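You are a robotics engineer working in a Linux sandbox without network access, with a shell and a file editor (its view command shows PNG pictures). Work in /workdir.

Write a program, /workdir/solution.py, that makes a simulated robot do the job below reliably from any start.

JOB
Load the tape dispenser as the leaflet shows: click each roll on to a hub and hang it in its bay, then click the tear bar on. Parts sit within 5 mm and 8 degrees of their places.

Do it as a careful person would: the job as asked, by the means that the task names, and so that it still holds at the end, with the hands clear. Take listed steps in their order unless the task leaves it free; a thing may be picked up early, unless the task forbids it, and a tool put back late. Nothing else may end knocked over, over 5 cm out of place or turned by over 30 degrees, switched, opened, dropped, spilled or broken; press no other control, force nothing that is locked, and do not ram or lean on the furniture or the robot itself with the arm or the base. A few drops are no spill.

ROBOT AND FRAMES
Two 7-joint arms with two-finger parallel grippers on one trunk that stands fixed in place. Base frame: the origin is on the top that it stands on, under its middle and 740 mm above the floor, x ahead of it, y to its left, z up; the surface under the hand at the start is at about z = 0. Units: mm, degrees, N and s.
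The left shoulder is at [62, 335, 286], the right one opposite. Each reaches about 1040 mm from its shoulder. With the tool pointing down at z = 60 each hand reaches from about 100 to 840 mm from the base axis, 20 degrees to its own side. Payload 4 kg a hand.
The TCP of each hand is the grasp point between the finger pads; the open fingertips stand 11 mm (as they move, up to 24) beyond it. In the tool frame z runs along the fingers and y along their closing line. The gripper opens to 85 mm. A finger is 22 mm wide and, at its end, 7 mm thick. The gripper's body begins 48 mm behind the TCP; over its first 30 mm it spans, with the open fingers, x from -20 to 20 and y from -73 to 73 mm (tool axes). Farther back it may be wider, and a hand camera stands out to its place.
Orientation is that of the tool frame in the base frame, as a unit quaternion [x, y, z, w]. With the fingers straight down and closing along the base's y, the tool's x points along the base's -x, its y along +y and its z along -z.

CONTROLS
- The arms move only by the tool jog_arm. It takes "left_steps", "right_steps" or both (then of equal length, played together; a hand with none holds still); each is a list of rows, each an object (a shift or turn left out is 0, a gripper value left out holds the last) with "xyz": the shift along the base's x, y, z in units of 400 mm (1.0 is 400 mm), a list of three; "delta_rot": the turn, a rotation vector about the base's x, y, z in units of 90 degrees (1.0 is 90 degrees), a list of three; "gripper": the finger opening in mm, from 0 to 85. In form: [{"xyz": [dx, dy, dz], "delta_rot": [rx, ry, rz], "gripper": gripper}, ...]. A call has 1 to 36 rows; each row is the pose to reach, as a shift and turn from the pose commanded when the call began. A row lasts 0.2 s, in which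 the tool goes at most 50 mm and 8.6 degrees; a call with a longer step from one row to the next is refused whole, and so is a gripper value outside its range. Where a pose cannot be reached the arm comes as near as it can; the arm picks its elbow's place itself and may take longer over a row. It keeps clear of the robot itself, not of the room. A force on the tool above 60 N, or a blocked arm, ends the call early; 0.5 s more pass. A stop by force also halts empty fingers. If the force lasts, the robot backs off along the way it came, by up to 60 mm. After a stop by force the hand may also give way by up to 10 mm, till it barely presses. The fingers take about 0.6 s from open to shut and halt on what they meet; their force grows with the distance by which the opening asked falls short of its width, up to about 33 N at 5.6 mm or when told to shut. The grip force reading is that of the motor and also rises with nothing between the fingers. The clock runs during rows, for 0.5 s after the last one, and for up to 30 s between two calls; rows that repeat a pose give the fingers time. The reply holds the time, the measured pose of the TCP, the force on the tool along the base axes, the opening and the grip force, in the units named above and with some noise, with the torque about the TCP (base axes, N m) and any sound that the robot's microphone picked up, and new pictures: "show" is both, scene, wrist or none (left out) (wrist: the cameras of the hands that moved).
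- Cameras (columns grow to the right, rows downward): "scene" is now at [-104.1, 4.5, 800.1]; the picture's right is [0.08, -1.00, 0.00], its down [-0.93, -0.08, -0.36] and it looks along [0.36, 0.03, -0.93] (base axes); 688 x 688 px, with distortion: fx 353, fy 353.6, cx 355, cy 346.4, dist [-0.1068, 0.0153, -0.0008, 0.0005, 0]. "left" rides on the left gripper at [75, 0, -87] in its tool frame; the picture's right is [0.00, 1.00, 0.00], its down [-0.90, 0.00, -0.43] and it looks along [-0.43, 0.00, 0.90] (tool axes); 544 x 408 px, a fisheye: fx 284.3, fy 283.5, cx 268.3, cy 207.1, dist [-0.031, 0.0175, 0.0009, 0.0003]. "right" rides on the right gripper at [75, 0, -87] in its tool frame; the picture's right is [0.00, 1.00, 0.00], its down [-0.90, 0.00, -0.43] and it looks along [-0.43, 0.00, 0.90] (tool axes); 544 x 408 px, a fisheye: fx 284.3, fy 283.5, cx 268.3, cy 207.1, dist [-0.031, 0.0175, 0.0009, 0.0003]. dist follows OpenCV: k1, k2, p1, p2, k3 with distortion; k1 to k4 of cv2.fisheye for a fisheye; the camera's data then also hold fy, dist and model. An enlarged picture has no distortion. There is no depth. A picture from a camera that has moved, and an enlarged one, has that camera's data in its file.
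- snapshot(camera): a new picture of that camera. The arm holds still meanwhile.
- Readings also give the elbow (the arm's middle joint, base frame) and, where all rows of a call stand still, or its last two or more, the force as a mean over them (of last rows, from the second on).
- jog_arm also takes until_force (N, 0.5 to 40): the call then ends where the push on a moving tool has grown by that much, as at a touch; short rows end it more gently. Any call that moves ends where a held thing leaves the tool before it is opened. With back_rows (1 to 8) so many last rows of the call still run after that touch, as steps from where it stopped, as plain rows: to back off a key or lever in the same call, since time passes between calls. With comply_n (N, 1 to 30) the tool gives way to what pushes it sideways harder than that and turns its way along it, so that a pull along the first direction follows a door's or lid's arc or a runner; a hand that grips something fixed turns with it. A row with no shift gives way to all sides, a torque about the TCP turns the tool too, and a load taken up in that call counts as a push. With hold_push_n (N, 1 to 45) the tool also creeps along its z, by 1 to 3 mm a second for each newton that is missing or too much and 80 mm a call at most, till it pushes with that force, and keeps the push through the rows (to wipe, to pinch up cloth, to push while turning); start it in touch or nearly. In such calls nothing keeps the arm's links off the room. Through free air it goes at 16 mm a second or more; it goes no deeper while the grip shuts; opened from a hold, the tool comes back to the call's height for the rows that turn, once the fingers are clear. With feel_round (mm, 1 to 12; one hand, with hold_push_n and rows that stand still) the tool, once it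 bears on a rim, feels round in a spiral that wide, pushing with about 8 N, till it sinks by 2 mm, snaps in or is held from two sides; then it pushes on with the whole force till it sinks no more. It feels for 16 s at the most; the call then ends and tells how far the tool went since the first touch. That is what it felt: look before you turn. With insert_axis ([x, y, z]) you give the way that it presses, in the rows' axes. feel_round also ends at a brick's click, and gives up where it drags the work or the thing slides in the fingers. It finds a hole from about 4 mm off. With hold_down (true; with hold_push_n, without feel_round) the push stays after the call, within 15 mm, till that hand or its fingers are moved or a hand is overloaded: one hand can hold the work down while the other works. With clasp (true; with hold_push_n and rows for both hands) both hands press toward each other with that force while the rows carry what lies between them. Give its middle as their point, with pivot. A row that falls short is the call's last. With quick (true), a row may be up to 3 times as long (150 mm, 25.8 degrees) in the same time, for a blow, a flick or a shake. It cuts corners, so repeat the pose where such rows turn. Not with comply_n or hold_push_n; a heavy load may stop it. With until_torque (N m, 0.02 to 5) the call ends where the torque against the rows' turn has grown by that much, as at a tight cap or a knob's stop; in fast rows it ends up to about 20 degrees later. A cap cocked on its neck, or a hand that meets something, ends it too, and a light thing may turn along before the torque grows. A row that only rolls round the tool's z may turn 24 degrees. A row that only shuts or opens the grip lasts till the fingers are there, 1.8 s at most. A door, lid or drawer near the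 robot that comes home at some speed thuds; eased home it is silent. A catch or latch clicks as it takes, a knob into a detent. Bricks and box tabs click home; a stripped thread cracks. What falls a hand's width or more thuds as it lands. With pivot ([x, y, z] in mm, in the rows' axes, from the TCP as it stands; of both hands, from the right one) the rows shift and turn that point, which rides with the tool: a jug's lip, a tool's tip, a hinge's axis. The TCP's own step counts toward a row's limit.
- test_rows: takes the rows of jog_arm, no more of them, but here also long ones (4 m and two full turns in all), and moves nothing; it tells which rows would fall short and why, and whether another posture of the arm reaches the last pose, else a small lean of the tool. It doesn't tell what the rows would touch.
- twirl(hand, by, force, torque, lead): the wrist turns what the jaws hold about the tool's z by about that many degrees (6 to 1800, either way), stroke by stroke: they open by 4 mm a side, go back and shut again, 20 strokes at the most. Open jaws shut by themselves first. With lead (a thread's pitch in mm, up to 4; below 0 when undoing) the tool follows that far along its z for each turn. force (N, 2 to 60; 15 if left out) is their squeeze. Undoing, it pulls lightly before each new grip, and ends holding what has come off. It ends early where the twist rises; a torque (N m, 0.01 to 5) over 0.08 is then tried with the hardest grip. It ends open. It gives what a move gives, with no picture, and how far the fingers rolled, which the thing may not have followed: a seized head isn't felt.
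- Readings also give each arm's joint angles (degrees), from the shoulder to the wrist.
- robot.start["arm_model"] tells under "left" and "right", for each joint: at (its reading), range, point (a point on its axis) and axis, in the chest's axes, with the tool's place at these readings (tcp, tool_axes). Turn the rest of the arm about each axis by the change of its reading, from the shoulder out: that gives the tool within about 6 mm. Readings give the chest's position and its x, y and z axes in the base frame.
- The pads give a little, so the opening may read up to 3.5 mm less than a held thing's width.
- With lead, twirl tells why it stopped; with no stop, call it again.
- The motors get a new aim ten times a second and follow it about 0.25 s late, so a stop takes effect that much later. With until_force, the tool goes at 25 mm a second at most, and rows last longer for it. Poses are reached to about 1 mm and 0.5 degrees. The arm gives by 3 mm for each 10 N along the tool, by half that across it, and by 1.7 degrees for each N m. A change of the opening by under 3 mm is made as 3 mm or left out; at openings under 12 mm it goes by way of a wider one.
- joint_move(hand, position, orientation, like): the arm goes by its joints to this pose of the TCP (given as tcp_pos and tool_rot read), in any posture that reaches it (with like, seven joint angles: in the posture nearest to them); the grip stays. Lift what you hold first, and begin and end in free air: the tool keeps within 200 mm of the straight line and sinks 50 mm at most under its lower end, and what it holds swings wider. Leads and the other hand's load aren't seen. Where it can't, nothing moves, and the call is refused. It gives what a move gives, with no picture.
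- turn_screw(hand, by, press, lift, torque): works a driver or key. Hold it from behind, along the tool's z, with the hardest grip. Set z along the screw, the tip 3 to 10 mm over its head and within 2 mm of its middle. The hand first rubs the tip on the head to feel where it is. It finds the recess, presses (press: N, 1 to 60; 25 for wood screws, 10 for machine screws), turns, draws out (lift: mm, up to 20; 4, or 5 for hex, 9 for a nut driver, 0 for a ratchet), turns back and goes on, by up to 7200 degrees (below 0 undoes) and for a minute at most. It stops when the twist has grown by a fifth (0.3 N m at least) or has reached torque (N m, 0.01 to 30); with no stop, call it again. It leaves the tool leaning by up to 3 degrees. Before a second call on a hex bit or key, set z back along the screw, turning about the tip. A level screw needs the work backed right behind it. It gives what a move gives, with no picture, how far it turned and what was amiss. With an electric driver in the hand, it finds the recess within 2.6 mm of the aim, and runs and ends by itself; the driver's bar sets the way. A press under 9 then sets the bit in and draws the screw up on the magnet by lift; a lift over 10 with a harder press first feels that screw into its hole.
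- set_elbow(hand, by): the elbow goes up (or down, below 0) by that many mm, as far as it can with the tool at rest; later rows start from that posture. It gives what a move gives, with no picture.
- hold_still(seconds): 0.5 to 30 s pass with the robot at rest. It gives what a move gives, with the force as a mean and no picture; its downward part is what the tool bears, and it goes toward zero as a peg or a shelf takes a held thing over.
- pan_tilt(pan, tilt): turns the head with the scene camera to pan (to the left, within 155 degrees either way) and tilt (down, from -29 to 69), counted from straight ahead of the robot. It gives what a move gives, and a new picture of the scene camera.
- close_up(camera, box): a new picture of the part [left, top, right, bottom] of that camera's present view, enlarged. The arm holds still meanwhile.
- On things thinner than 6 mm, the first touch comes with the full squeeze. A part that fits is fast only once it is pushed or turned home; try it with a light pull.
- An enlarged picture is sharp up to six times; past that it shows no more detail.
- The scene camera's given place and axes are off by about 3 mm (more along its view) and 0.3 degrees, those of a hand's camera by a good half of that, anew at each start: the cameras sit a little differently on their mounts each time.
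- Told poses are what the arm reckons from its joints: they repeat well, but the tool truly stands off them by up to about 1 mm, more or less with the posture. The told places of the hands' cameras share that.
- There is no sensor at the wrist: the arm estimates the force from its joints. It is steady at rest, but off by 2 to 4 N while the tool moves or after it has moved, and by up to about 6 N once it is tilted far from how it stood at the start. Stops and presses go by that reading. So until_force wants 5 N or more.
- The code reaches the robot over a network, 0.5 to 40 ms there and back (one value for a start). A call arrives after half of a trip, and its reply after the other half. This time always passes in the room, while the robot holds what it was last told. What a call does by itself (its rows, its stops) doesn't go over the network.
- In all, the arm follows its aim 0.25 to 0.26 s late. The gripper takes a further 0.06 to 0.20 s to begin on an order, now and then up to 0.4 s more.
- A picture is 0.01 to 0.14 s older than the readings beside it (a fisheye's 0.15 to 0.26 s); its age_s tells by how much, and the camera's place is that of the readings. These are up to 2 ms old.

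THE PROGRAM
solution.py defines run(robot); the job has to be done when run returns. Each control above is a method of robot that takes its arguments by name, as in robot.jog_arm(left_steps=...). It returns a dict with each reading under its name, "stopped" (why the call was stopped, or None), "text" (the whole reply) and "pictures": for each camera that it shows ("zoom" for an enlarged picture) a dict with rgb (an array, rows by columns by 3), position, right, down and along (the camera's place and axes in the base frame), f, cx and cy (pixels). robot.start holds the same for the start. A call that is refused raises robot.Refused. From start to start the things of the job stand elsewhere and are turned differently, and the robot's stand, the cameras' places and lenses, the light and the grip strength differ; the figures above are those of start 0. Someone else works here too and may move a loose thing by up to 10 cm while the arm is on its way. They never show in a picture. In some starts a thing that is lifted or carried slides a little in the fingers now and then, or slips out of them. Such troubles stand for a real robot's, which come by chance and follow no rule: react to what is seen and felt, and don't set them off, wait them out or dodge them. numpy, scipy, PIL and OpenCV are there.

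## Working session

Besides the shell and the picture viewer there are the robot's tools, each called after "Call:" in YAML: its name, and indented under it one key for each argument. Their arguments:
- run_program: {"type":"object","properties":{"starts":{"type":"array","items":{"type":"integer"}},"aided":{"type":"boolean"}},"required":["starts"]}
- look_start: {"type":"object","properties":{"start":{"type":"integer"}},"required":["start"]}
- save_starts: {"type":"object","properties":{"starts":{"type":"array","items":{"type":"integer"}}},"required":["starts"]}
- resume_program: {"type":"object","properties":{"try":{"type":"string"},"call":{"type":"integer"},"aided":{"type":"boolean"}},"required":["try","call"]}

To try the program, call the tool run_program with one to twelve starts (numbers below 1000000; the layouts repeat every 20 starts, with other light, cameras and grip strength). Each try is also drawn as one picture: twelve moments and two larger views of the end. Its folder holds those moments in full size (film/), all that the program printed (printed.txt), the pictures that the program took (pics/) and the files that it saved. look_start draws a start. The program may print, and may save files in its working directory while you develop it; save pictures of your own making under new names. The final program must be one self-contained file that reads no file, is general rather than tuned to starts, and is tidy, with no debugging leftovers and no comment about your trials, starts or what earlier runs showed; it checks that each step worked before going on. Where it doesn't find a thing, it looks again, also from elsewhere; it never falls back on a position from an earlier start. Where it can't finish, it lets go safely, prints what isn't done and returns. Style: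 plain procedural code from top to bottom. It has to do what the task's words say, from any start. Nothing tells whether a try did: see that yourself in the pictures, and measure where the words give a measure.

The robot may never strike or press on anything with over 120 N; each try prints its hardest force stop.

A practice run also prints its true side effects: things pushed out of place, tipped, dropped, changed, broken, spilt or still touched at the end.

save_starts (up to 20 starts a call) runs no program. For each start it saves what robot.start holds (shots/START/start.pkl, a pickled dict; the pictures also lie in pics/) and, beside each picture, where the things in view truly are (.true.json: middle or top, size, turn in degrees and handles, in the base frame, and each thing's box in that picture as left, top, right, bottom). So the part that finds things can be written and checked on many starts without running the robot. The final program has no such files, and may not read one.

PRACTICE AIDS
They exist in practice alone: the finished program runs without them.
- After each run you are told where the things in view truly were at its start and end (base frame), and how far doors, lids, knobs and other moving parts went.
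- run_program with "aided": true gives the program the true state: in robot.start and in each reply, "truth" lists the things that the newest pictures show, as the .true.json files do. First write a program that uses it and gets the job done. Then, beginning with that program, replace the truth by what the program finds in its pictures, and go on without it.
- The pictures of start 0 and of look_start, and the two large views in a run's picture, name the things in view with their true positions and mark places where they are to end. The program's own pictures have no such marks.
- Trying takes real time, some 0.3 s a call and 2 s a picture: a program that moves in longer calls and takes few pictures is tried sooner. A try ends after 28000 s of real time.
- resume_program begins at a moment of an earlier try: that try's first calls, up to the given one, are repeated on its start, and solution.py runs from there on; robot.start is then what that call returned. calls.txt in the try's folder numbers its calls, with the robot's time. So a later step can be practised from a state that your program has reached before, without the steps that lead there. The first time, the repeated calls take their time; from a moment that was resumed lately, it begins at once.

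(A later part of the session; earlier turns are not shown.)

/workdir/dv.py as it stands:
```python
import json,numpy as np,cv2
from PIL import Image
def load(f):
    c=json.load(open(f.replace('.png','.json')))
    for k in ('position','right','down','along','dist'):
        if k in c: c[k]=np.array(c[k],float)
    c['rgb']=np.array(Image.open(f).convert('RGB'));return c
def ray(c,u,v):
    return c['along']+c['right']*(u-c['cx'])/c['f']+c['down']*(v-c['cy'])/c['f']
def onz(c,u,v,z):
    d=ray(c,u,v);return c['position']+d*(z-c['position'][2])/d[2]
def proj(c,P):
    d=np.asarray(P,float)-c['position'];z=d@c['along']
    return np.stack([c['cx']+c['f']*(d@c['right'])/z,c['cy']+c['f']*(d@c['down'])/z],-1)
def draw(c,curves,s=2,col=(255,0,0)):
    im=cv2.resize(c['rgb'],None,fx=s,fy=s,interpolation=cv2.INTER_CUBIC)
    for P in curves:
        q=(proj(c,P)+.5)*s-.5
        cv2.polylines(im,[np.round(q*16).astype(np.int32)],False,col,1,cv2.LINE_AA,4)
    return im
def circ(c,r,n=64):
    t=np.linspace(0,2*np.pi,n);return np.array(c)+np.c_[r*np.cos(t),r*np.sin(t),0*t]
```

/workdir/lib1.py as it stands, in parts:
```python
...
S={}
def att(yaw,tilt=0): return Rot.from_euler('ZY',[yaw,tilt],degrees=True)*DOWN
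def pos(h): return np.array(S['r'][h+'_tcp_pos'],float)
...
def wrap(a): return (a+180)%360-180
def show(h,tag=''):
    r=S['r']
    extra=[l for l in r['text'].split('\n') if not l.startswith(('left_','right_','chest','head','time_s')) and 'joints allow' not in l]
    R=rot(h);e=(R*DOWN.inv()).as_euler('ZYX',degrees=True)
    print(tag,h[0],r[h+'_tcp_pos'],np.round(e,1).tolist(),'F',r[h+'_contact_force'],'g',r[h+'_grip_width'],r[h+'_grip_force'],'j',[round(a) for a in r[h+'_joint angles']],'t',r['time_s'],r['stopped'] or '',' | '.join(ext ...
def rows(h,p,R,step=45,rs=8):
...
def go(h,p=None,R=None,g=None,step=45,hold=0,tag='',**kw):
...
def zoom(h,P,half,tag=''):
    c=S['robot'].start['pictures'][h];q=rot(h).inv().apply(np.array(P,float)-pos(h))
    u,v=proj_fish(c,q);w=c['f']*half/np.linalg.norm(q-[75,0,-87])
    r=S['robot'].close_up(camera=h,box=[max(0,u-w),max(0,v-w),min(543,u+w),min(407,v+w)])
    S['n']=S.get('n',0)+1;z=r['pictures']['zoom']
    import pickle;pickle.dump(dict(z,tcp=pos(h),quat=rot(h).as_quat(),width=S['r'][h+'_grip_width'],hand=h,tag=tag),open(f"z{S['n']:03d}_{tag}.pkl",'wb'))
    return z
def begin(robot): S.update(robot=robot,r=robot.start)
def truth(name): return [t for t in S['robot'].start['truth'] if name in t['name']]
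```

```bash
cd /workdir; ls runs/006_start5 | head -50 | tr '\n' ' '; cat > t1.py <<'E'
import pickle,glob,sys
from dv import *
from scipy.optimize import least_squares
from scipy.spatial.transform import Rotation as Rot
np.set_printoptions(precision=2,suppress=True,linewidth=200)
def holes(c,H,yaw):
    out=[]
    g=c['rgb'][...,0].astype(np.float32)
    for k in range(-2,3):
        P=H+Rot.from_euler('z',yaw,degrees=True).apply([64*k,0,0])
        q=proj(c,P)
        s=c['f']/((P-c['position'])@c['along'])
        if not(8*s<q[0]<544-8*s and 8*s<q[1]<544-8*s): continue
        # ortho patch
        t=np.arange(-80,81)*.1
        G=P+np.stack([*np.meshgrid(t,t),np.zeros((161,161))],-1)
        uv=proj(c,G).astype(np.float32);im=cv2.remap(g,uv[...,0],uv[...,1],cv2.INTER_LINEAR)
        bg=np.percentile(im,70);m=(im<bg*.68).astype(np.uint8)
        n,l,st,ce=cv2.connectedComponentsWithStats(m)
        if n<2: continue
        i=1+st[1:,4].argmax()
        if not 3500<st[i,4]<7500 or abs(st[i,2]-st[i,3])>6: continue
        Q=P+[ce[i][0]*.1-8,ce[i][1]*.1-8,0]
        out.append((k,proj(c,Q),np.sqrt(st[i,4]/np.pi)*.1))
    return out
for run,H,yaw in (('006_start5',[265,20,16.],-90),('006_start1',[271,142,16.],-89)):
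  for h in ('left','right'):
    cs=[pickle.load(open(f,'rb')) for f in sorted(glob.glob(f'runs/{run}/z*hold.pkl'))];cs=[c for c in cs if c['hand']==h]
    obs=[(c,k,q,r) for c in cs for k,q,r in holes(c,np.array(H),yaw)]
    def res(x):
        o=[]
        for c,k,q,r in obs:
            R=Rot.from_quat(c['quat']);E=R*Rot.from_rotvec(x[3:6],degrees=True)*R.inv()
            d=dict(c,position=c['position']+R.apply(x[:3]),**{a:E.apply(c[a]) for a in ('right','down','along')})
            P=x[6:9]+Rot.from_euler('z',x[9],degrees=True).apply([x[10]*k,0,0])
            o+=list((proj(d,P)-q)/c['f']*np.linalg.norm(P-c['position']))
        return np.r_[o,x[3:6]*.5]
    s=least_squares(res,[0]*6+H+[yaw,64])
    print(run,h,len(obs),s.x,'rms',s.fun.std().round(2),'r',np.median([o[3] for o in obs]).round(2), 'told mount',Rot.from_quat(cs[0]['quat']).inv().apply(cs[0]['position']-cs[0]['tcp']),Rot.from_quat(cs[3]['quat']).inv().apply(cs[3]['position']-cs[3]['tcp']))
E
python3 t1.py
```

```text
calls.txt film film.png pics printed.txt solution.py z001_fing.pkl z002_hold.pkl z003_hold.pkl z004_hold.pkl z005_hold.pkl z006_hold.pkl z007_hold.pkl z008_hold.pkl z009_disp.pkl z010_disp.pkl z011_disp.pkl z012_disp.pkl z013_disp.pkl z014_disp.pkl z015_disp.pkl z016_disp.pkl z017_disp.pkl z018_fing.pkl z019_hold.pkl z020_hold.pkl z021_hold.pkl z022_hold.pkl z023_hold.pkl z024_hold.pkl z025_hold.pkl z026_disp.pkl z027_disp.pkl z028_disp.pkl z029_disp.pkl z030_disp.pkl z031_disp.pkl z032_disp.pkl z033_disp.pkl z034_disp.pkl 006_start5 left 13 [ -1.5    1.09  -2.66  -0.16  -0.26   1.07 265.31  19.94  15.95 -90.59  67.69] rms 0.61 r 3.94 told mount [ 75.45   0.4  -86.8 ] [ 75.35   0.09 -86.79]
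006_start5 right 13 [ -1.21  -0.63   3.26  -0.35  -0.6   -0.96 265.27  20.92  16.35 -89.26  68.06] rms 0.32 r 4.06 told mount [ 74.75  -0.05 -87.6 ] [ 74.92  -0.12 -87.39]
006_start1 left 21 [  1.68  -1.38  -2.9   -0.21  -0.08  -0.18 271.8  141.34  15.28 -88.83  68.55] rms 0.32 r 3.97 told mount [ 74.82  -0.3  -87.05] [ 74.8    0.46 -86.9 ]
006_start1 right 20 [ -0.02  -2.59  -2.72  -0.35  -0.02  -0.25 270.7  141.68  15.44 -88.93  68.03] rms 0.49 r 3.92 told mount [ 74.48   0.   -87.45] [ 75.28  -0.48 -87.01]
```

```bash
cd /workdir; sed -i 's/64\*k/68*k/; s/yaw,64\]/yaw,68]/' t1.py; python3 t1.py; python3 -c "
import pickle,glob,numpy as np
from scipy.spatial.transform import Rotation as Rot
np.set_printoptions(precision=2,suppress=True,linewidth=200)
a=np.radians(25.5);M=np.array([[0,1,0],[-np.cos(a),0,-np.sin(a)],[-np.sin(a),0,np.cos(a)]])
for f in sorted(glob.glob('runs/006_start1/z*.pkl'))[:24:2]:
    c=pickle.load(open(f,'rb'));R=Rot.from_quat(c['quat']);C=np.array([c['right'],c['down'],c['along']]);Rc=Rot.from_matrix(C.T@M)
    print(c['hand'],R.inv().apply(c['position']-c['tcp']),Rc.inv().apply(c['position']-c['tcp']),(R.inv()*Rc).as_rotvec(degrees=True))
"
```

```text
006_start5 left 15 [ -2.06  -2.22   0.45  -1.29  -0.11   1.47 265.09  20.58  13.51 -91.01  67.91] rms 0.65 r 3.94 told mount [ 75.45   0.4  -86.8 ] [ 75.35   0.09 -86.79]
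006_start5 right 22 [ -2.16   0.93   2.17   0.09  -0.22  -0.72 265.17  20.83  16.36 -89.42  67.98] rms 0.36 r 4.07 told mount [ 74.75  -0.05 -87.6 ] [ 74.92  -0.12 -87.39]
006_start1 left 23 [  1.55  -1.4   -3.1   -0.22  -0.03  -0.16 271.81 141.34  15.29 -88.85  68.6 ] rms 0.31 r 3.97 told mount [ 74.82  -0.3  -87.05] [ 74.8    0.46 -86.9 ]
006_start1 right 22 [  0.45  -1.93  -2.62  -0.1   -0.18  -0.36 270.68 141.77  15.74 -88.91  68.16] rms 0.51 r 3.92 told mount [ 74.48   0.   -87.45] [ 75.28  -0.48 -87.01]
left [ 74.58  -0.35 -87.05] [ 74.6   -0.44 -87.03] [ 0.1   0.01 -0.05]
left [ 75.35   0.03 -86.69] [ 75.34   0.   -86.69] [ 0.   -0.    0.02]
left [ 74.8    0.46 -86.9 ] [ 74.8    0.34 -86.9 ] [0.03 0.   0.06]
left [ 75.33  -0.51 -87.17] [ 75.27  -0.44 -87.22] [ 0.   -0.04 -0.06]
left [ 75.21  -0.48 -87.14] [ 75.24  -0.56 -87.11] [0.01 0.02 0.05]
left [ 75.25  -0.46 -86.97] [ 75.2   -0.52 -87.02] [ 0.01 -0.04  0.03]
left [ 75.63   0.07 -86.95] [ 75.77   0.05 -86.82] [ 0.05  0.1  -0.04]
left [ 74.97  -0.37 -87.25] [ 74.94  -0.26 -87.28] [-0.02 -0.03 -0.06]
left [ 75.13  -0.1  -86.95] [ 75.07  -0.   -87.  ] [-0.01 -0.04 -0.06]
right [ 74.48   0.   -87.45] [ 74.46  -0.01 -87.46] [ 0.04 -0.01 -0.04]
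right [ 75.35  -0.05 -87.  ] [ 75.44   0.08 -86.93] [-0.04  0.06 -0.05]
right [ 75.31  -0.5  -87.15] [ 75.23  -0.44 -87.22] [-0.03 -0.05 -0.01]
```

```bash
cd /workdir; mkdir -p src; cat > src/b_vision.py <<'E'
# ---------------------------------------------------------------- cameras and outline fitting

def project(cam, points):
    """Pixels of base-frame points."""
    d = np.asarray(points, float) - cam["position"]
    depth = np.maximum(d @ cam["along"], 1e-3)
    x, y = d @ cam["right"] / depth, d @ cam["down"] / depth
    if cam.get("model") == "fisheye":
        k, r = cam["dist"], np.maximum(np.hypot(x, y), 1e-9)
        t = np.arctan(r)
        scale = t * (1 + k[0] * t ** 2 + k[1] * t ** 4 + k[2] * t ** 6 + k[3] * t ** 8) / r
        x, y = x * scale, y * scale
    elif cam.get("model") == "radial":
        k, r2 = cam["dist"], x * x + y * y
        scale = np.where(r2 < 3.0, 1 + k[0] * r2 + k[1] * r2 ** 2 + k[4] * r2 ** 3, 10.0)
        x, y = (x * scale + 2 * k[2] * x * y + k[3] * (r2 + 2 * x * x),
                y * scale + k[2] * (r2 + 2 * y * y) + 2 * k[3] * x * y)
    return np.stack([cam["cx"] + cam["f"] * x, cam["cy"] + cam.get("fy", cam["f"]) * y], -1)


def sample(image, pixels):
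    """Colours at a 2-D array of pixel places."""
    return cv2.remap(image, pixels.astype(np.float32), None, cv2.INTER_LINEAR, borderMode=cv2.BORDER_REPLICATE)


def smooth(cam):
    """The picture as slightly blurred floats."""
    if "smooth" not in cam:
        cam["smooth"] = cv2.GaussianBlur(cam["rgb"].astype(np.float32), (0, 0), 1.0)
    return cam["smooth"]


def ring(radius, z, count=48, centre=(0, 0), sign=0):
    """Edge points of a level circle: place, direction, and whether it gets brighter outward (sign)."""
    t = np.arange(count) * 2 * np.pi / count
    c, s = np.cos(t), np.sin(t)
    return np.c_[centre[0] + radius * c, centre[1] + radius * s, z + 0 * t, -s, c, 0 * t, sign + 0 * t]


def line(start, end, count, sign=0):
    """Edge points of a straight edge; sign says whether it gets brighter to its right."""
    start, end = np.array(start, float), np.array(end, float)
    t = (np.arange(count)[:, None] + 0.5) / count
    return np.c_[start + t * (end - start), np.tile(unit(end - start), (count, 1)), np.full(count, sign)]


def box(xs, ys, zs):
    return np.array([[x, y, z] for x in xs for y in ys for z in zs], float)


def covered(pixels, corners, margin=0.0):
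    """Which pixels lie inside the convex hull of some corner pixels, grown by a margin."""
    sides = ConvexHull(corners).equations
    return (pixels @ sides[:, :2].T + sides[:, 2]).max(1) < margin


def silhouette(solids, eye, spacing, sign=0):
    """Edge points round a union of convex solids, as seen from the eye (all in the thing's frame)."""
    along = unit(np.vstack(solids).mean(0) - eye)
    right = unit(np.cross(along, [0.31, 0.72, 0.62]))
    view = dict(position=eye, along=along, right=right, down=np.cross(along, right), f=100.0, cx=0, cy=0)
    flats = [project(view, solid) for solid in solids]
    found = []
    for i, solid in enumerate(solids):
        corners = solid[ConvexHull(flats[i]).vertices[::-1]]
        sides = np.roll(corners, -1, 0) - corners
        lengths = np.linalg.norm(sides, axis=1)
        ends = np.cumsum(lengths)
        at = np.arange(spacing / 2, ends[-1], spacing)
        k = np.searchsorted(ends, at)
        ways = sides[k] / lengths[k, None]
        points = corners[k] + ways * (at - ends[k] + lengths[k])[:, None]
        seen = np.ones(len(at), bool)
        for other in flats[:i] + flats[i + 1:]:
            seen &= ~covered(project(view, points), other, 0.1)
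        found.append(np.c_[points, ways, np.full(len(at), sign)][seen])
    return np.vstack(found)


def edges_in_view(cam, outline, place, turn, blockers):
    """A thing's visible edge points in the base frame, their pixels, pixel normals and signs."""
    edges = outline(turn.inv().apply(cam["position"] - place))
    points = place + turn.apply(edges[:, :3])
    pixels = project(cam, points)
    ways = project(cam, points + 0.2 * turn.apply(edges[:, 3:6])) - pixels
    normals = ways[:, ::-1] * [-1, 1] / np.maximum(np.linalg.norm(ways, axis=1), 1e-9)[:, None]
    seen = ((pixels > 3) & (pixels < np.array(cam["rgb"].shape[1::-1]) - 4)).all(1)
    for solid in blockers:
        seen &= ~covered(pixels, project(cam, solid), 2.0)
    return points[seen], pixels[seen], normals[seen], edges[seen, 6]


def edge_strength(change, signs):
    """How strongly colour changes count as the expected edge."""
    size = np.linalg.norm(change, axis=-1)
    return np.where(signs * change.sum(-1) < -0.5 * size, 0.1 * size, size)


def best_shift(cam, outline, place, turn, reach, blockers=()):
    """The place, up to reach mm across the view, at which an outline lies best on the picture's edges."""
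    points, pixels, normals, signs = edges_in_view(cam, outline, place, turn, blockers)
    if len(points) < 10:
        return place, 0.0
    depth = (points.mean(0) - cam["position"]) @ cam["along"]
    scale = cam["f"] / depth
    step = max(1.0, reach * scale / 25)
    image = cv2.GaussianBlur(smooth(cam), (0, 0), 0.7 * step)
    grid = np.arange(-25, 26) * step
    grid = grid[abs(grid) <= reach * scale + step / 2]
    shifts = np.stack(np.meshgrid(grid, grid), -1).reshape(-1, 2)
    at = pixels + shifts[:, None]
    change = sample(image, at + step * normals) - sample(image, at - step * normals)
    scores = np.sqrt(np.minimum(edge_strength(change, signs), 60)).mean(1)
    shift = shifts[scores.argmax()] / scale
    return place + shift[0] * cam["right"] + shift[1] * cam["down"], scores.max()


def fit_outline(cams, outline, place, turn, slack, reaches=(2, 1.2, 0.7, 0.5), blockers=(), axes=None):
    """Moves a thing's pose till its outline lies on the edges in the pictures.

    slack is how far it may well be off: three shifts (mm) and three turns (degrees) in the given axes.
    Gives the place, the turn and the share of the outline that found a sharp edge."""
    axes = np.eye(3) if axes is None else axes.as_matrix()
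    slack = np.r_[slack[:3], np.radians(slack[3:])]
    moved, share = np.zeros(6), 0.0
    for reach in reaches:
        slopes, gaps, weights, limits = [], [], [], []
        for cam in cams:
            points, pixels, normals, signs = edges_in_view(cam, outline, place, turn, blockers)
            if len(points) < 10:
                continue
            motion = np.stack([((project(cam, points + 0.1 * axis) - pixels) * normals).sum(1) * 10
                               for axis in np.eye(3)], 1)
            scale = np.median(np.linalg.norm(motion, axis=1))
            span = int(max(3, reach * scale + 1))
            steps = np.arange(-span - 1, span + 2)
            colours = sample(smooth(cam), pixels[:, None] + steps[:, None] * normals[:, None])
            strength = edge_strength(colours[:, 2:] - colours[:, :-2], signs[:, None])
            mid, before, after = strength[:, 1:-1], strength[:, :-2], strength[:, 2:]
            peaks = np.where((mid >= before) & (mid > after), mid, 0)
            k = (np.sqrt(peaks) * np.exp(-0.7 * (steps[2:-2] / span) ** 2)).argmax(1)
            i = np.arange(len(k))
            bend = np.maximum(2 * mid[i, k] - before[i, k] - after[i, k], 1e-6)
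            gaps.append((steps[2:-2][k] + np.clip(0.5 * (after[i, k] - before[i, k]) / bend, -0.5, 0.5)) / scale)
            slopes.append(np.c_[motion @ axes, np.cross(points - place, motion) @ axes] / scale * slack)
            weights.append(np.clip((peaks[i, k] - 4) / 10, 0, 1))
            limits.append(np.full(len(k), max(0.25, 0.8 / scale)))
        if not gaps:
            return place, turn, 0.0
        slopes, gaps, weights, limits = (np.concatenate(a) for a in (slopes, gaps, weights, limits))
        step = np.zeros(6)
        for width in (2, 1, 1, 0.5, 0.5, 0.25, 0.25):
            w = weights / (1 + ((gaps - slopes @ step) / np.maximum(width * reach, limits * 0.6)) ** 2) ** 2 / 0.5
            step = np.linalg.solve(slopes.T @ (slopes * w[:, None]) + np.eye(6), slopes.T @ (w * gaps) - moved)
        moved += step
        place = place + axes @ (step * slack)[:3]
        turn = Rot.from_rotvec(axes @ (step * slack)[3:]) * turn
        share = float(np.mean((abs(gaps - slopes @ step) < limits) & (weights > 0.25)))
    return place, turn, share
E
cat > dv2.py <<'E'
import pickle,glob,sys,json,os
import numpy as np,cv2
from PIL import Image
from scipy.spatial import ConvexHull
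from scipy.spatial.transform import Rotation as Rot
np.set_printoptions(precision=2,suppress=True,linewidth=200)
def unit(v): return np.asarray(v,float)/np.linalg.norm(v)
exec(open('/workdir/src/b_vision.py').read())
_a=np.radians(25.5);CAMAX=np.array([[0,1,0],[-np.cos(_a),0,-np.sin(_a)],[-np.sin(_a),0,np.cos(_a)]])
def toolrot(c): return Rot.from_matrix(np.array([c['right'],c['down'],c['along']]).T@CAMAX)
def zs(run,tag,h=None):
    cs=[pickle.load(open(f,'rb')) for f in sorted(glob.glob(f'runs/{run}/z*{tag}.pkl'))];return [c for c in cs if h in (None,c['hand'])]
def overlay(c,outline,p,R,blockers=(),s=1,im=None,col=(255,0,0)):
    if im is None: im=cv2.resize(c['rgb'],None,fx=s,fy=s,interpolation=cv2.INTER_CUBIC)
    P,q,n,sg=edges_in_view(c,outline,np.array(p,float),R,blockers)
    for a in (q+.5)*s-.5: cv2.circle(im,tuple(np.round(a*16).astype(int)),14,col,-1,cv2.LINE_AA,4)
    return im
def sheet(ims,cols,out='v/m.png',scale=1):
    h=max(i.shape[0] for i in ims);w=max(i.shape[1] for i in ims);M=np.zeros((h*((len(ims)+cols-1)//cols),w*cols,3),np.uint8)
    for k,i in enumerate(ims): M[k//cols*h:k//cols*h+i.shape[0],k%cols*w:k%cols*w+i.shape[1]]=i
    if scale!=1: M=cv2.resize(M,None,fx=scale,fy=scale,interpolation=cv2.INTER_AREA)
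    Image.fromarray(M).save(out)
E
cat > t2.py <<'E'
from dv2 import *
from scipy.optimize import least_squares
def bundle(run,H,yaw,h,rigid=True,pr=True):
    obs=[]
    for c in zs(run,'hold',h):
        if rigid: c['position']=c['tcp']+toolrot(c).apply([75,0,-87])
        for k in range(-2,3):
            P=H+Rot.from_euler('z',yaw,degrees=True).apply([68*k,0,0])
            q=project(c,P)
            if not((q>30)&(q<514)).all(): continue
            o=lambda e:ring(4,0,32,sign=1)
            p,_=best_shift(c,o,P,Rot.identity(),6)
            p,_,sh=fit_outline([c],o,p,Rot.identity(),[3,3,.01,.01,.01,.01])
            if sh>.8: obs.append((c,k,project(c,p)))
    def res(x):
        o=[]
        for c,k,q in obs:
            R=toolrot(c);E=R*Rot.from_rotvec(x[3:6],degrees=True)*R.inv()
            d=dict(c,position=c['position']+R.apply(x[:3]),**{a:E.apply(c[a]) for a in ('right','down','along')})
            P=x[6:9]+Rot.from_euler('z',x[9],degrees=True).apply([68*k,0,0])
            o+=list((project(d,P)-q)/c['f']*np.linalg.norm(P-c['position']))
        return np.r_[o,x[3:6]*1.5]
    s=least_squares(res,[0]*6+H+[yaw])
    if pr: print(run,h,rigid,len(obs),s.x,'rms',s.fun.std().round(2))
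    return s.x
if __name__=='__main__':
  for run,H,yaw in (('006_start5',[265,20,16.],-90),('006_start1',[271,142,16.],-89)):
    for h in ('left','right'):
      for rigid in (0,1): bundle(run,H,yaw,h,rigid)
E
python3 t2.py
```

```text
006_start5 left 0 23 [ -1.08  -0.32  -1.06  -0.52  -0.6    0.78 265.09  20.44  14.94 -90.44] rms 0.94
006_start5 left 1 23 [ -0.43  -0.6   -1.25  -0.59  -0.65   0.72 264.89  20.19  15.48 -90.38] rms 1.0
006_start5 right 0 22 [ -2.09   0.94   2.26   0.1   -0.24  -0.67 265.22  20.83  16.21 -89.44] rms 0.4
006_start5 right 1 22 [ -2.04   0.93   1.88   0.09  -0.22  -0.73 265.04  20.69  16.16 -89.36] rms 0.41
006_start1 left 0 23 [  1.24  -1.16  -2.13  -0.14  -0.09  -0.15 271.83 141.32  16.   -88.85] rms 0.33
006_start1 left 1 23 [  1.59  -1.2   -2.03  -0.16  -0.13  -0.21 271.42 141.54  15.95 -88.79] rms 0.31
006_start1 right 0 22 [  0.14  -2.04  -2.34  -0.15  -0.11  -0.23 270.69 141.71  15.85 -88.93] rms 0.53
006_start1 right 1 22 [  0.13  -2.1   -2.45  -0.18  -0.08  -0.11 270.3  141.83  15.68 -89.03] rms 0.51
```

```bash
cd /workdir; python3 - <<'E'
s=open('lib1.py').read()
s=s.replace("    print(tag,h[0]","    log(tag,h[0]").replace("def show(","def log(*a):\n    with open('log.txt','a') as f: print(*a,file=f)\ndef show(")
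open('lib1.py','w').write(s)
E
cat lib1.py > solution.py; cat >> solution.py <<'E'
def run(robot):
    begin(robot)
    d=truth('dispenser')[0];D=np.array(d['centre']);a=d['yaw']
    H={12:[215,20,16],41:[265,20,16],139:[271,142,16]}[int(D[1])];H=np.array(H,float)
    for h,s in (('left',1),('right',-1)):
        o='right' if h=='left' else 'left'
        go(o,[300,-s*480,330],att(0))
        go(h,H+[0,0,180],att(0),hold=3)
        zoom(h,pos(h)+[-11,0,8],62,'fing')
        for yaw,tilt,off in ((0,0,[40,0,90]),(90,0,[0,0,100]),(180,0,[-40,0,90]),(270,0,[0,0,100]),(270,-35,[0,0,100]),(90,-35,[0,0,100]),(90,40,[0,0,100])):
            go(h,H+off,att(s*yaw,tilt));S['r']=robot.hold_still(seconds=1);show(h,'still');zoom(h,H,80,'hold')
        T=H+[0,0,100]
        for k in range(3): go(h,T,att(s*90,40),hold=1)
        for dx in (.3,.6,.9,.6,.3,0): go(h,T+[dx,0,0],att(s*90,40),hold=1)
        go(h,pos(h)+[0,0,150],att(s*90),hold=2)
        zoom(h,pos(h)+[0,0,-8],62,'fing')
E
```

```text
(no output)
```

Call:
run_program:
  starts: [5]
  aided: true

```text
start 5: the program ran to its end; ended at 102 s after 72 calls; force stops 0; side effects: none; picture: runs/007_start5/film.png
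truly, at the start (base frame, mm): tape dispenser middle [426.0, 41.0, 27.0], turned -85.0 degrees; tape hub middle [258.0, 236.0, 19.0], turned -11.0 degrees; tape hub middle [179.0, 179.0, 19.0], turned -33.0 degrees; tape hub middle [262.0, 296.0, 19.0], turned -91.0 degrees; tape hub middle [414.0, -124.0, 19.0], turned -66.0 degrees; tape hub middle [344.0, -162.0, 19.0], turned -113.0 degrees; pink starry tape roll middle [114.0, 1.0, 10.0], turned 18.0 degrees; yellow starry tape roll middle [151.0, 104.0, 10.0], turned 159.0 degrees; green starry tape roll middle [473.0, 235.0, 10.0], turned 163.0 degrees; blue starry tape roll middle [479.0, -159.0, 10.0], turned 87.0 degrees; black starry tape roll middle [330.0, 230.0, 10.0], turned -60.0 degrees; copper tear bar middle [403.0, -264.0, 6.0], turned 32.0 degrees; tape leaflet middle [624.0, 20.0, 133.0], turned -90.0 degrees; hub holder middle [265.0, 20.0, 8.0], turned -90.0 degrees; letter r block middle [417.0, -352.0, 12.0], turned -90.0 degrees; letter e block middle [479.0, -352.0, 12.0], turned -92.0 degrees
truly, at the end (base frame, mm): tape dispenser middle [426.0, 41.0, 27.0], turned -85.0 degrees; tape hub middle [258.0, 236.0, 19.0], turned -11.0 degrees; tape hub middle [179.0, 179.0, 19.0], turned -33.0 degrees; tape hub middle [262.0, 296.0, 19.0], turned -91.0 degrees; tape hub middle [414.0, -124.0, 19.0], turned -66.0 degrees; tape hub middle [344.0, -162.0, 19.0], turned -113.0 degrees; pink starry tape roll middle [114.0, 1.0, 10.0], turned 18.0 degrees; yellow starry tape roll middle [151.0, 104.0, 10.0], turned 159.0 degrees; green starry tape roll middle [473.0, 235.0, 10.0], turned 163.0 degrees; blue starry tape roll middle [479.0, -159.0, 10.0], turned 87.0 degrees; black starry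 tape roll middle [330.0, 230.0, 10.0], turned -60.0 degrees; copper tear bar middle [403.0, -264.0, 6.0], turned 32.0 degrees; hub holder middle [265.0, 20.0, 8.0], turned -90.0 degrees; red tape gun middle [309.0, 551.0, 29.0], turned 10.0 degrees; tape leaflet middle [624.0, 20.0, 133.0], turned -90.0 degrees; brown carton right wall middle [285.0, 752.0, 4.0], turned to 2.0 degrees (shut 90.0, open 0.0)
truly, parts that move: brown carton right wall turns from 90 (shut) to 0 (open) degrees: 2 at the start, 2 to 2 on the way, 2 at the end
```

```bash
cd /workdir; sed -n '3,8p;17,26p' runs/007_start5/log.txt | cut -c1-150; python3 -c "
from t2 import *
for h in ('left','right'):
  for r in (0,1): bundle('007_start5',[265,20,16.],-90,h,r)
for c in zs('007_start5','hold')[:7]: print(toolrot(c).inv().apply(c['position']-c['tcp']))
"
```

```text
[305.0, 20.0, 106.0] l [304.7, 20.2, 106.2] [0.0, 0.2, 0.0] F [-0.1, 1.4, 0.8] g 85.3 0.1 j [25, 34, -38, 112, 29, 44, 101] t 8.2  
still l [304.7, 20.2, 106.7] [-0.1, 0.0, 0.0] F [0.3, 1.3, 0.7] g 85.3 0.1 j [25, 34, -38, 112, 29, 44, 100] t 9.8  
[265.0, 20.0, 116.0] l [265.5, 19.6, 115.7] [90.2, 0.1, 0.1] F [0.2, -0.2, 0.0] g 85.3 0.0 j [45, 25, -15, 116, 10, 40, 24] t 12.7  
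still l [265.7, 19.7, 115.6] [90.2, -0.1, 0.1] F [0.4, -0.1, 0.1] g 85.3 0.1 j [45, 25, -15, 116, 10, 40, 24] t 14.2  
[225.0, 20.0, 106.0] l [224.7, 20.2, 106.2] [-179.7, -0.2, -0.0] F [0.3, -1.0, -0.6] g 85.3 0.0 j [70, 24, 10, 121, -7, 36, -54] t 17.1  
still l [224.6, 20.3, 106.1] [-180.0, -0.2, 0.0] F [0.5, -1.5, 0.1] g 85.3 0.1 j [70, 24, 10, 121, -7, 36, -54] t 18.7  
[265.0, 20.0, 116.0] l [264.9, 20.2, 115.8] [89.5, 40.2, -0.3] F [-0.4, -1.4, 2.7] g 85.3 0.0 j [-11, 40, -56, 144, 7, -12, 53] t 39.3  
[265.0, 20.0, 116.0] l [264.9, 20.1, 115.8] [90.5, 40.1, 0.3] F [-0.1, -1.0, 2.5] g 85.3 0.0 j [-11, 40, -56, 144, 7, -12, 52] t 40.2  
[265.0, 20.0, 116.0] l [265.2, 20.1, 116.8] [90.0, 40.1, 0.3] F [-0.6, -0.9, 2.3] g 85.3 0.1 j [-12, 40, -56, 144, 7, -11, 52] t 41.1  
[265.3, 20.0, 116.0] l [265.8, 19.6, 115.6] [89.5, 39.7, -0.3] F [-0.6, -1.5, 1.7] g 85.3 0.1 j [-11, 40, -55, 144, 7, -12, 52] t 42.1  
[265.6, 20.0, 116.0] l [265.3, 19.8, 115.7] [90.1, 40.1, -0.2] F [-0.7, -1.2, 0.9] g 85.3 0.0 j [-11, 40, -56, 144, 7, -13, 52] t 43.1  
[265.9, 20.0, 116.0] l [266.0, 20.1, 116.1] [90.0, 40.1, 0.3] F [0.2, 0.3, 1.0] g 85.3 0.0 j [-12, 40, -56, 144, 8, -12, 52] t 44.0  
[265.6, 20.0, 116.0] l [266.0, 20.2, 116.1] [90.0, 40.1, 0.3] F [0.1, 0.2, 0.9] g 85.3 0.0 j [-12, 40, -56, 144, 8, -12, 52] t 44.9  
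[265.3, 20.0, 116.0] l [264.8, 20.2, 116.3] [90.2, 40.2, -0.5] F [0.2, -1.0, 2.4] g 85.3 0.2 j [-11, 40, -56, 144, 7, -13, 52] t 45.8  
[265.0, 20.0, 116.0] l [265.0, 20.1, 116.4] [90.0, 39.6, 0.3] F [-0.7, -1.5, 0.6] g 85.3 0.1 j [-11, 40, -56, 143, 7, -11, 52] t 46.7  
[265.0, 20.1, 266.4] l [264.5, 19.5, 266.1] [89.9, 0.2, -0.0] F [-1.0, 1.6, 0.6] g 85.3 0.1 j [23, 16, -42, 101, 11, 68, 22] t 49.1  
007_start5 left 0 23 [ -2.09   0.69  -0.63  -0.    -0.25   0.25 264.85  20.5   14.59 -90.16] rms 0.33
007_start5 left 1 23 [ -1.79   0.79  -0.87  -0.01  -0.26   0.25 264.63  20.34  15.02 -90.17] rms 0.34
007_start5 right 0 22 [ -2.46   1.27   2.01   0.06  -0.24  -0.25 265.28  20.56  16.   -89.87] rms 0.11
007_start5 right 1 22 [ -2.31   1.37   1.9    0.08  -0.24  -0.27 265.17  20.38  15.9  -89.86] rms 0.15
[ 74.99   0.18 -86.73]
[ 75.28  -0.   -87.03]
[ 75.37  -0.02 -86.7 ]
[ 75.52   0.26 -86.73]
[ 75.65   0.4  -87.18]
[ 75.38  -0.18 -86.81]
[ 75.01  -0.13 -87.19]
```

```bash
cd /workdir; cat > t3.py <<'E'
from dv2 import *
def calib(c,x):
    R=toolrot(c);E=R*Rot.from_rotvec(x[3:6],degrees=True)*R.inv()
    return dict(c,position=c['position']+R.apply(x[:3]),**{a:E.apply(c[a]) for a in ('right','down','along')})
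X=np.array([-2.46,1.27,2.01,.06,-.24,-.25])
def plane(c,o,a,b,ra,rb,s,grid=5):
    u=np.arange(ra[0],ra[1],1/s);v=np.arange(rb[1],rb[0],-1/s);U,V=np.meshgrid(u,v)
    im=sample(c['rgb'],project(c,o+U[...,None]*a+V[...,None]*b)).copy();g=im.copy()
    for t in range(int(np.ceil(ra[0]/grid))*grid,ra[1],grid):
        x=int(round((t-ra[0])*s));cv2.line(g,(x,0),(x,9999),(0,255,255),1)
        if t%10==0: cv2.putText(im,str(t),(x+2,12),0,.4,(255,0,0))
    for t in range(int(np.ceil(rb[0]/grid))*grid,rb[1],grid):
        y=int(round((rb[1]-t)*s));cv2.line(g,(0,y),(9999,y),(0,255,255),1)
        if t%10==0: cv2.putText(im,str(t),(2,y-2),0,.4,(255,0,0))
    return (im*.8+g*.2).astype(np.uint8)
if __name__=='__main__':
    cs=[calib(c,X) for c in zs('006_start5','disp','right')]
    R=Rot.from_euler('z',-85,degrees=True);D=np.array([426,41,0.]);ex,ey,ez=R.as_matrix().T
    ims=[plane(cs[0],D+54*ez,ex,ey,(20,120),(-55,55),7),plane(cs[5],D-101.5*ex,ey,ez,(-55,55),(-5,65),7),plane(cs[8],D+28*ez,ex,ey,(20,120),(-55,55),7),plane(cs[8],D-50*ey,ex,ez,(20,120),(-5,105),7)]
    sheet(ims,2)
E
python3 t3.py
```

```text
(no output)
```

View /workdir/v/m.png

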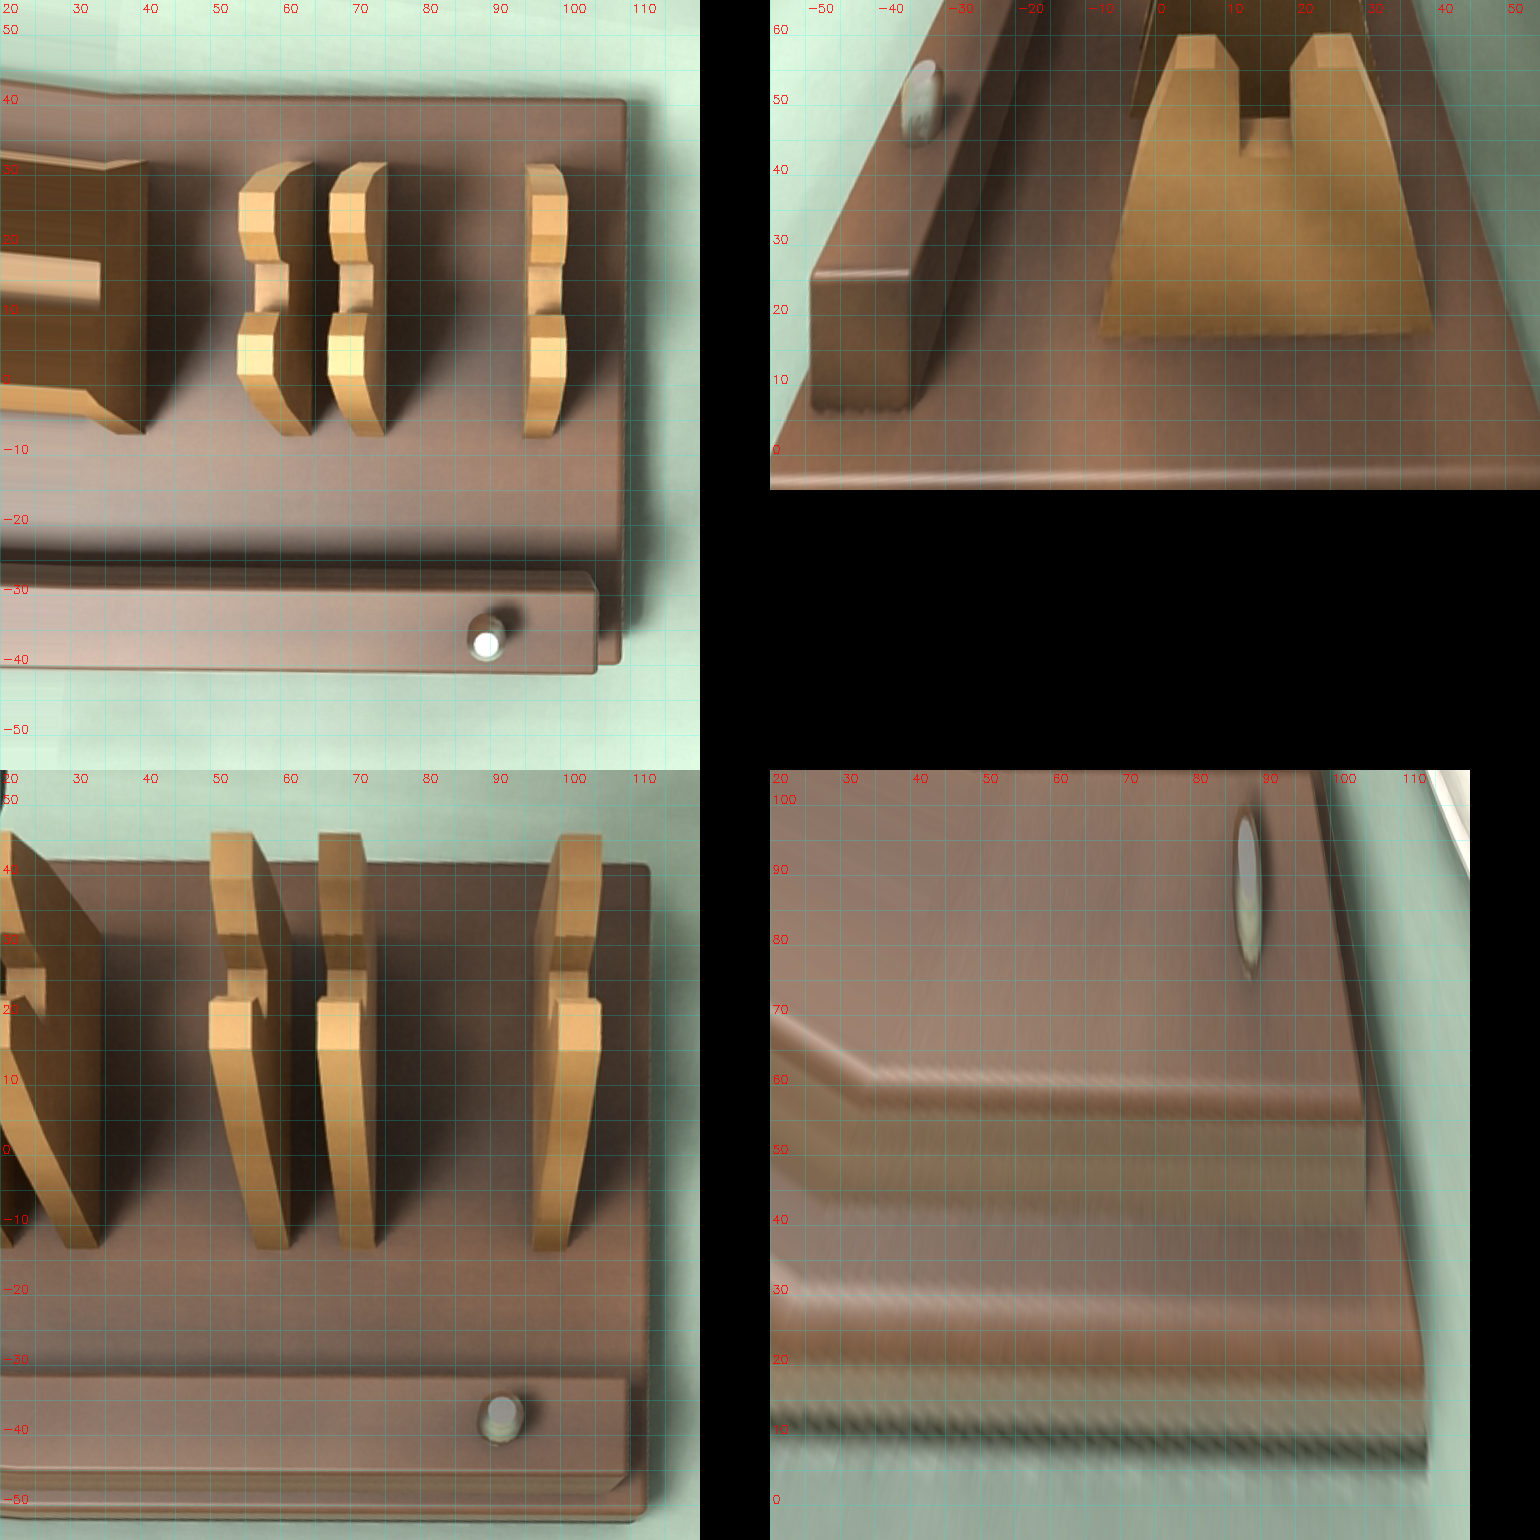

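```bash
cd /workdir; cat > gfit.py <<'E'
from dv2 import *
def gfit(items,model,g,free,reaches=(1.5,1.5,1,1,.6,.6,.4,.4),slack=(.7,.7,.7,.3,.3,.3)):
    """items: [cam,p,R]; model(g,eye)->edges (fixed count). Joint fit of geometry and poses."""
    g=dict(g);n=len(free);sl=np.r_[slack[:3],np.radians(slack[3:])];mv=np.zeros(n+6*len(items))
    for reach in reaches:
        A=[];b=[];W=[]
        for ii,it in enumerate(items):
            c,p,R=it;eye=R.inv().apply(c['position']-p)
            e,vis=model(g,eye);P=p+R.apply(e[:,:3]);q=project(c,P);w=project(c,P+.2*R.apply(e[:,3:6]))-q
            nn=w[:,::-1]*[-1,1]/np.maximum(np.linalg.norm(w,axis=1),1e-9)[:,None]
            ok=vis&((q>6)&(q<np.array(c['rgb'].shape[1::-1])-6)).all(1)
            mo=np.stack([((project(c,P+.1*a)-q)*nn).sum(1)*10 for a in np.eye(3)],1);sc=np.median(np.linalg.norm(mo[ok],axis=1))
            span=int(max(3,reach*sc+1));st=np.arange(-span-1,span+2)
            col=sample(smooth(c),q[:,None]+st[:,None]*nn[:,None]);s=edge_strength(col[:,2:]-col[:,:-2],e[:,6:7])
            m,bf,af=s[:,1:-1],s[:,:-2],s[:,2:];pk=np.where((m>=bf)&(m>af),m,0);k=(np.sqrt(pk)*np.exp(-.7*(st[2:-2]/span)**2)).argmax(1);i=np.arange(len(k))
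            gap=(st[2:-2][k]+np.clip(.5*(af[i,k]-bf[i,k])/np.maximum(2*m[i,k]-bf[i,k]-af[i,k],1e-6),-.5,.5))/sc
            J=np.zeros((len(k),len(mv)))
            for j,f in enumerate(free):
                e2,_=model(dict(g,**{f:g[f]+.01}),eye);J[:,j]=(R.apply(e2[:,:3]-e[:,:3])*mo).sum(1)*100/sc*3
            J[:,n+6*ii:n+6*ii+6]=np.c_[mo,np.cross(P-p,mo)]/sc*sl
            A.append(J[ok]);b.append(gap[ok]);W.append(np.clip((pk[i,k]-4)/10,0,1)[ok])
        A,b,W=map(np.concatenate,(A,b,W));x=np.zeros(len(mv))
        for wd in (2,1,.5,.3,.3,.3):
            w=W/(1+((b-A@x)/(wd*reach))**2)**2*4
            x=np.linalg.solve(A.T@(A*w[:,None])+np.eye(len(x)),A.T@(w*b)-mv)
        mv+=x
        for j,f in enumerate(free): g[f]+=3*x[j]
        for ii,it in enumerate(items):
            d=x[n+6*ii:n+6*ii+6]*sl;it[1]=it[1]+d[:3];it[2]=Rot.from_rotvec(d[3:])*it[2]
    print({k:round(float(v),2) for k,v in g.items()},'inl',np.mean(abs(b-A@x)<.2).round(2))
    return g
def vis_outline(model,g):
    def o(eye):
        e,v=model(g,eye);return e[v]
    return o
E
cat > t4.py <<'E'
from gfit import *
from t3 import calib,X
def model(g,eye):
    E=[];V=[]
    def add(e,v=True): E.append(e);V.append(np.full(len(e),v))
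    def loop(pts,n,sg=0):
        for a,b,k in zip(pts,pts[1:]+pts[:1],n): add(line(a,b,k,sg))
    bx,by=114,50
    for s in (-1,1):
        add(line([s*bx,-by,g['zb']],[s*bx,by,g['zb']],20),s*eye[0]<bx);add(line([-bx,s*by,g['zb']],[bx,s*by,g['zb']],40),s*eye[1]<by)
        add(line([s*bx,-by,0],[s*bx,by,0],20),s*eye[0]>bx+10)
    loop([[-g['rx'],g['r0'],g['zr']],[g['rx'],g['r0'],g['zr']],[g['rx'],g['r1'],g['zr']],[-g['rx'],g['r1'],g['zr']]],(40,6,40,6))
    for s in (-1,1): add(ring(g['pr'],g['pz'],20,(s*g['px'],g['py'])))
    for k in range(-2,3):
        for s in (-1,1):
            a,b=sorted((k*g['pitch']+s*g['in'],k*g['pitch']+s*g['out']))
            for t in (-1,1):
                y0,y1=g['ay']+t*g['t0'],g['ay']+t*g['t1']
                loop([[a,y0,54],[b,y0,54],[b,y1,54],[a,y1,54]],(3,3,3,3))
                facing=t*(eye[1]-y1)*(54-g['zb'])+(eye[2]-54)*(g['t2']-g['t1'])>0
                for x,sd in ((a,-1),(b,1)):
                    add(line([x,y1,54],[x,g['ay']+t*g['t2'],g['zb']],8)[:6],facing)
                add(line([a,g['ay']+t*g['t2'],g['zb']],[b,g['ay']+t*g['t2'],g['zb']],3),facing and abs(eye[0]-a)<30)
                add(line([a,g['ay']+t*g['s'],g['sz']],[b,g['ay']+t*g['s'],g['sz']],3))
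            for x in (a,b): add(line([x,g['ay']-2,g['bz']],[x,g['ay']+2,g['bz']],3),abs(eye[1]-14)<20)
    return np.vstack(E),np.concatenate(V)
g=dict(zb=16,rx=108,r0=-46,r1=-32,zr=30,pr=2,pz=39,px=91,py=-39,pitch=42,ay=14,t0=7.3,t1=13,t2=24,s=3.8,sz=50,bz=42.5);g['in']=12;g['out']=17
cs=[calib(c,X) for c in zs('006_start5','disp','right')]+[calib(c,np.array([-2.09,.69,-.63,0,-.25,.25])) for c in zs('006_start5','disp','left')]
R=Rot.from_euler('z',-85,degrees=True);D=np.array([426,41,0.])
items=[]
for c in cs:
    o=vis_outline(model,g);p,_=best_shift(c,o,D,R,4);p,Q,sh=fit_outline([c],o,p,R,[1,1,1,.4,.4,.7]);items.append([c,p,Q])
g=gfit(items,model,g,list(g));g=gfit(items,model,g,list(g))
print(np.array([np.r_[p,Q.as_euler('ZYX',degrees=True)] for c,p,Q in items]).mean(0))
sheet([overlay(c,vis_outline(model,g),p,Q) for c,p,Q in [items[i] for i in (0,2,3,5,6,14)]],3)
E
python3 t4.py
```

```text
{'zb': 17.43, 'rx': 108.1, 'r0': -46.19, 'r1': -33.03, 'zr': 33.76, 'pr': 2.74, 'pz': 38.34, 'px': 89.8, 'py': -39.57, 'pitch': 42.05, 'ay': 14.42, 't0': 7.36, 't1': 13.05, 't2': 24.67, 's': 3.87, 'sz': 48.96, 'bz': 41.14, 'in': 11.95, 'out': 17.09} inl 0.71
{'zb': 17.65, 'rx': 108.17, 'r0': -46.16, 'r1': -32.98, 'zr': 33.82, 'pr': 2.48, 'pz': 37.45, 'px': 90.11, 'py': -40.0, 'pitch': 42.07, 'ay': 14.5, 't0': 7.37, 't1': 13.06, 't2': 24.71, 's': 3.87, 'sz': 48.97, 'bz': 41.17, 'in': 11.96, 'out': 17.1} inl 0.72
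[426.31  41.05  -0.22 -85.47   0.02  -0.1 ]
```

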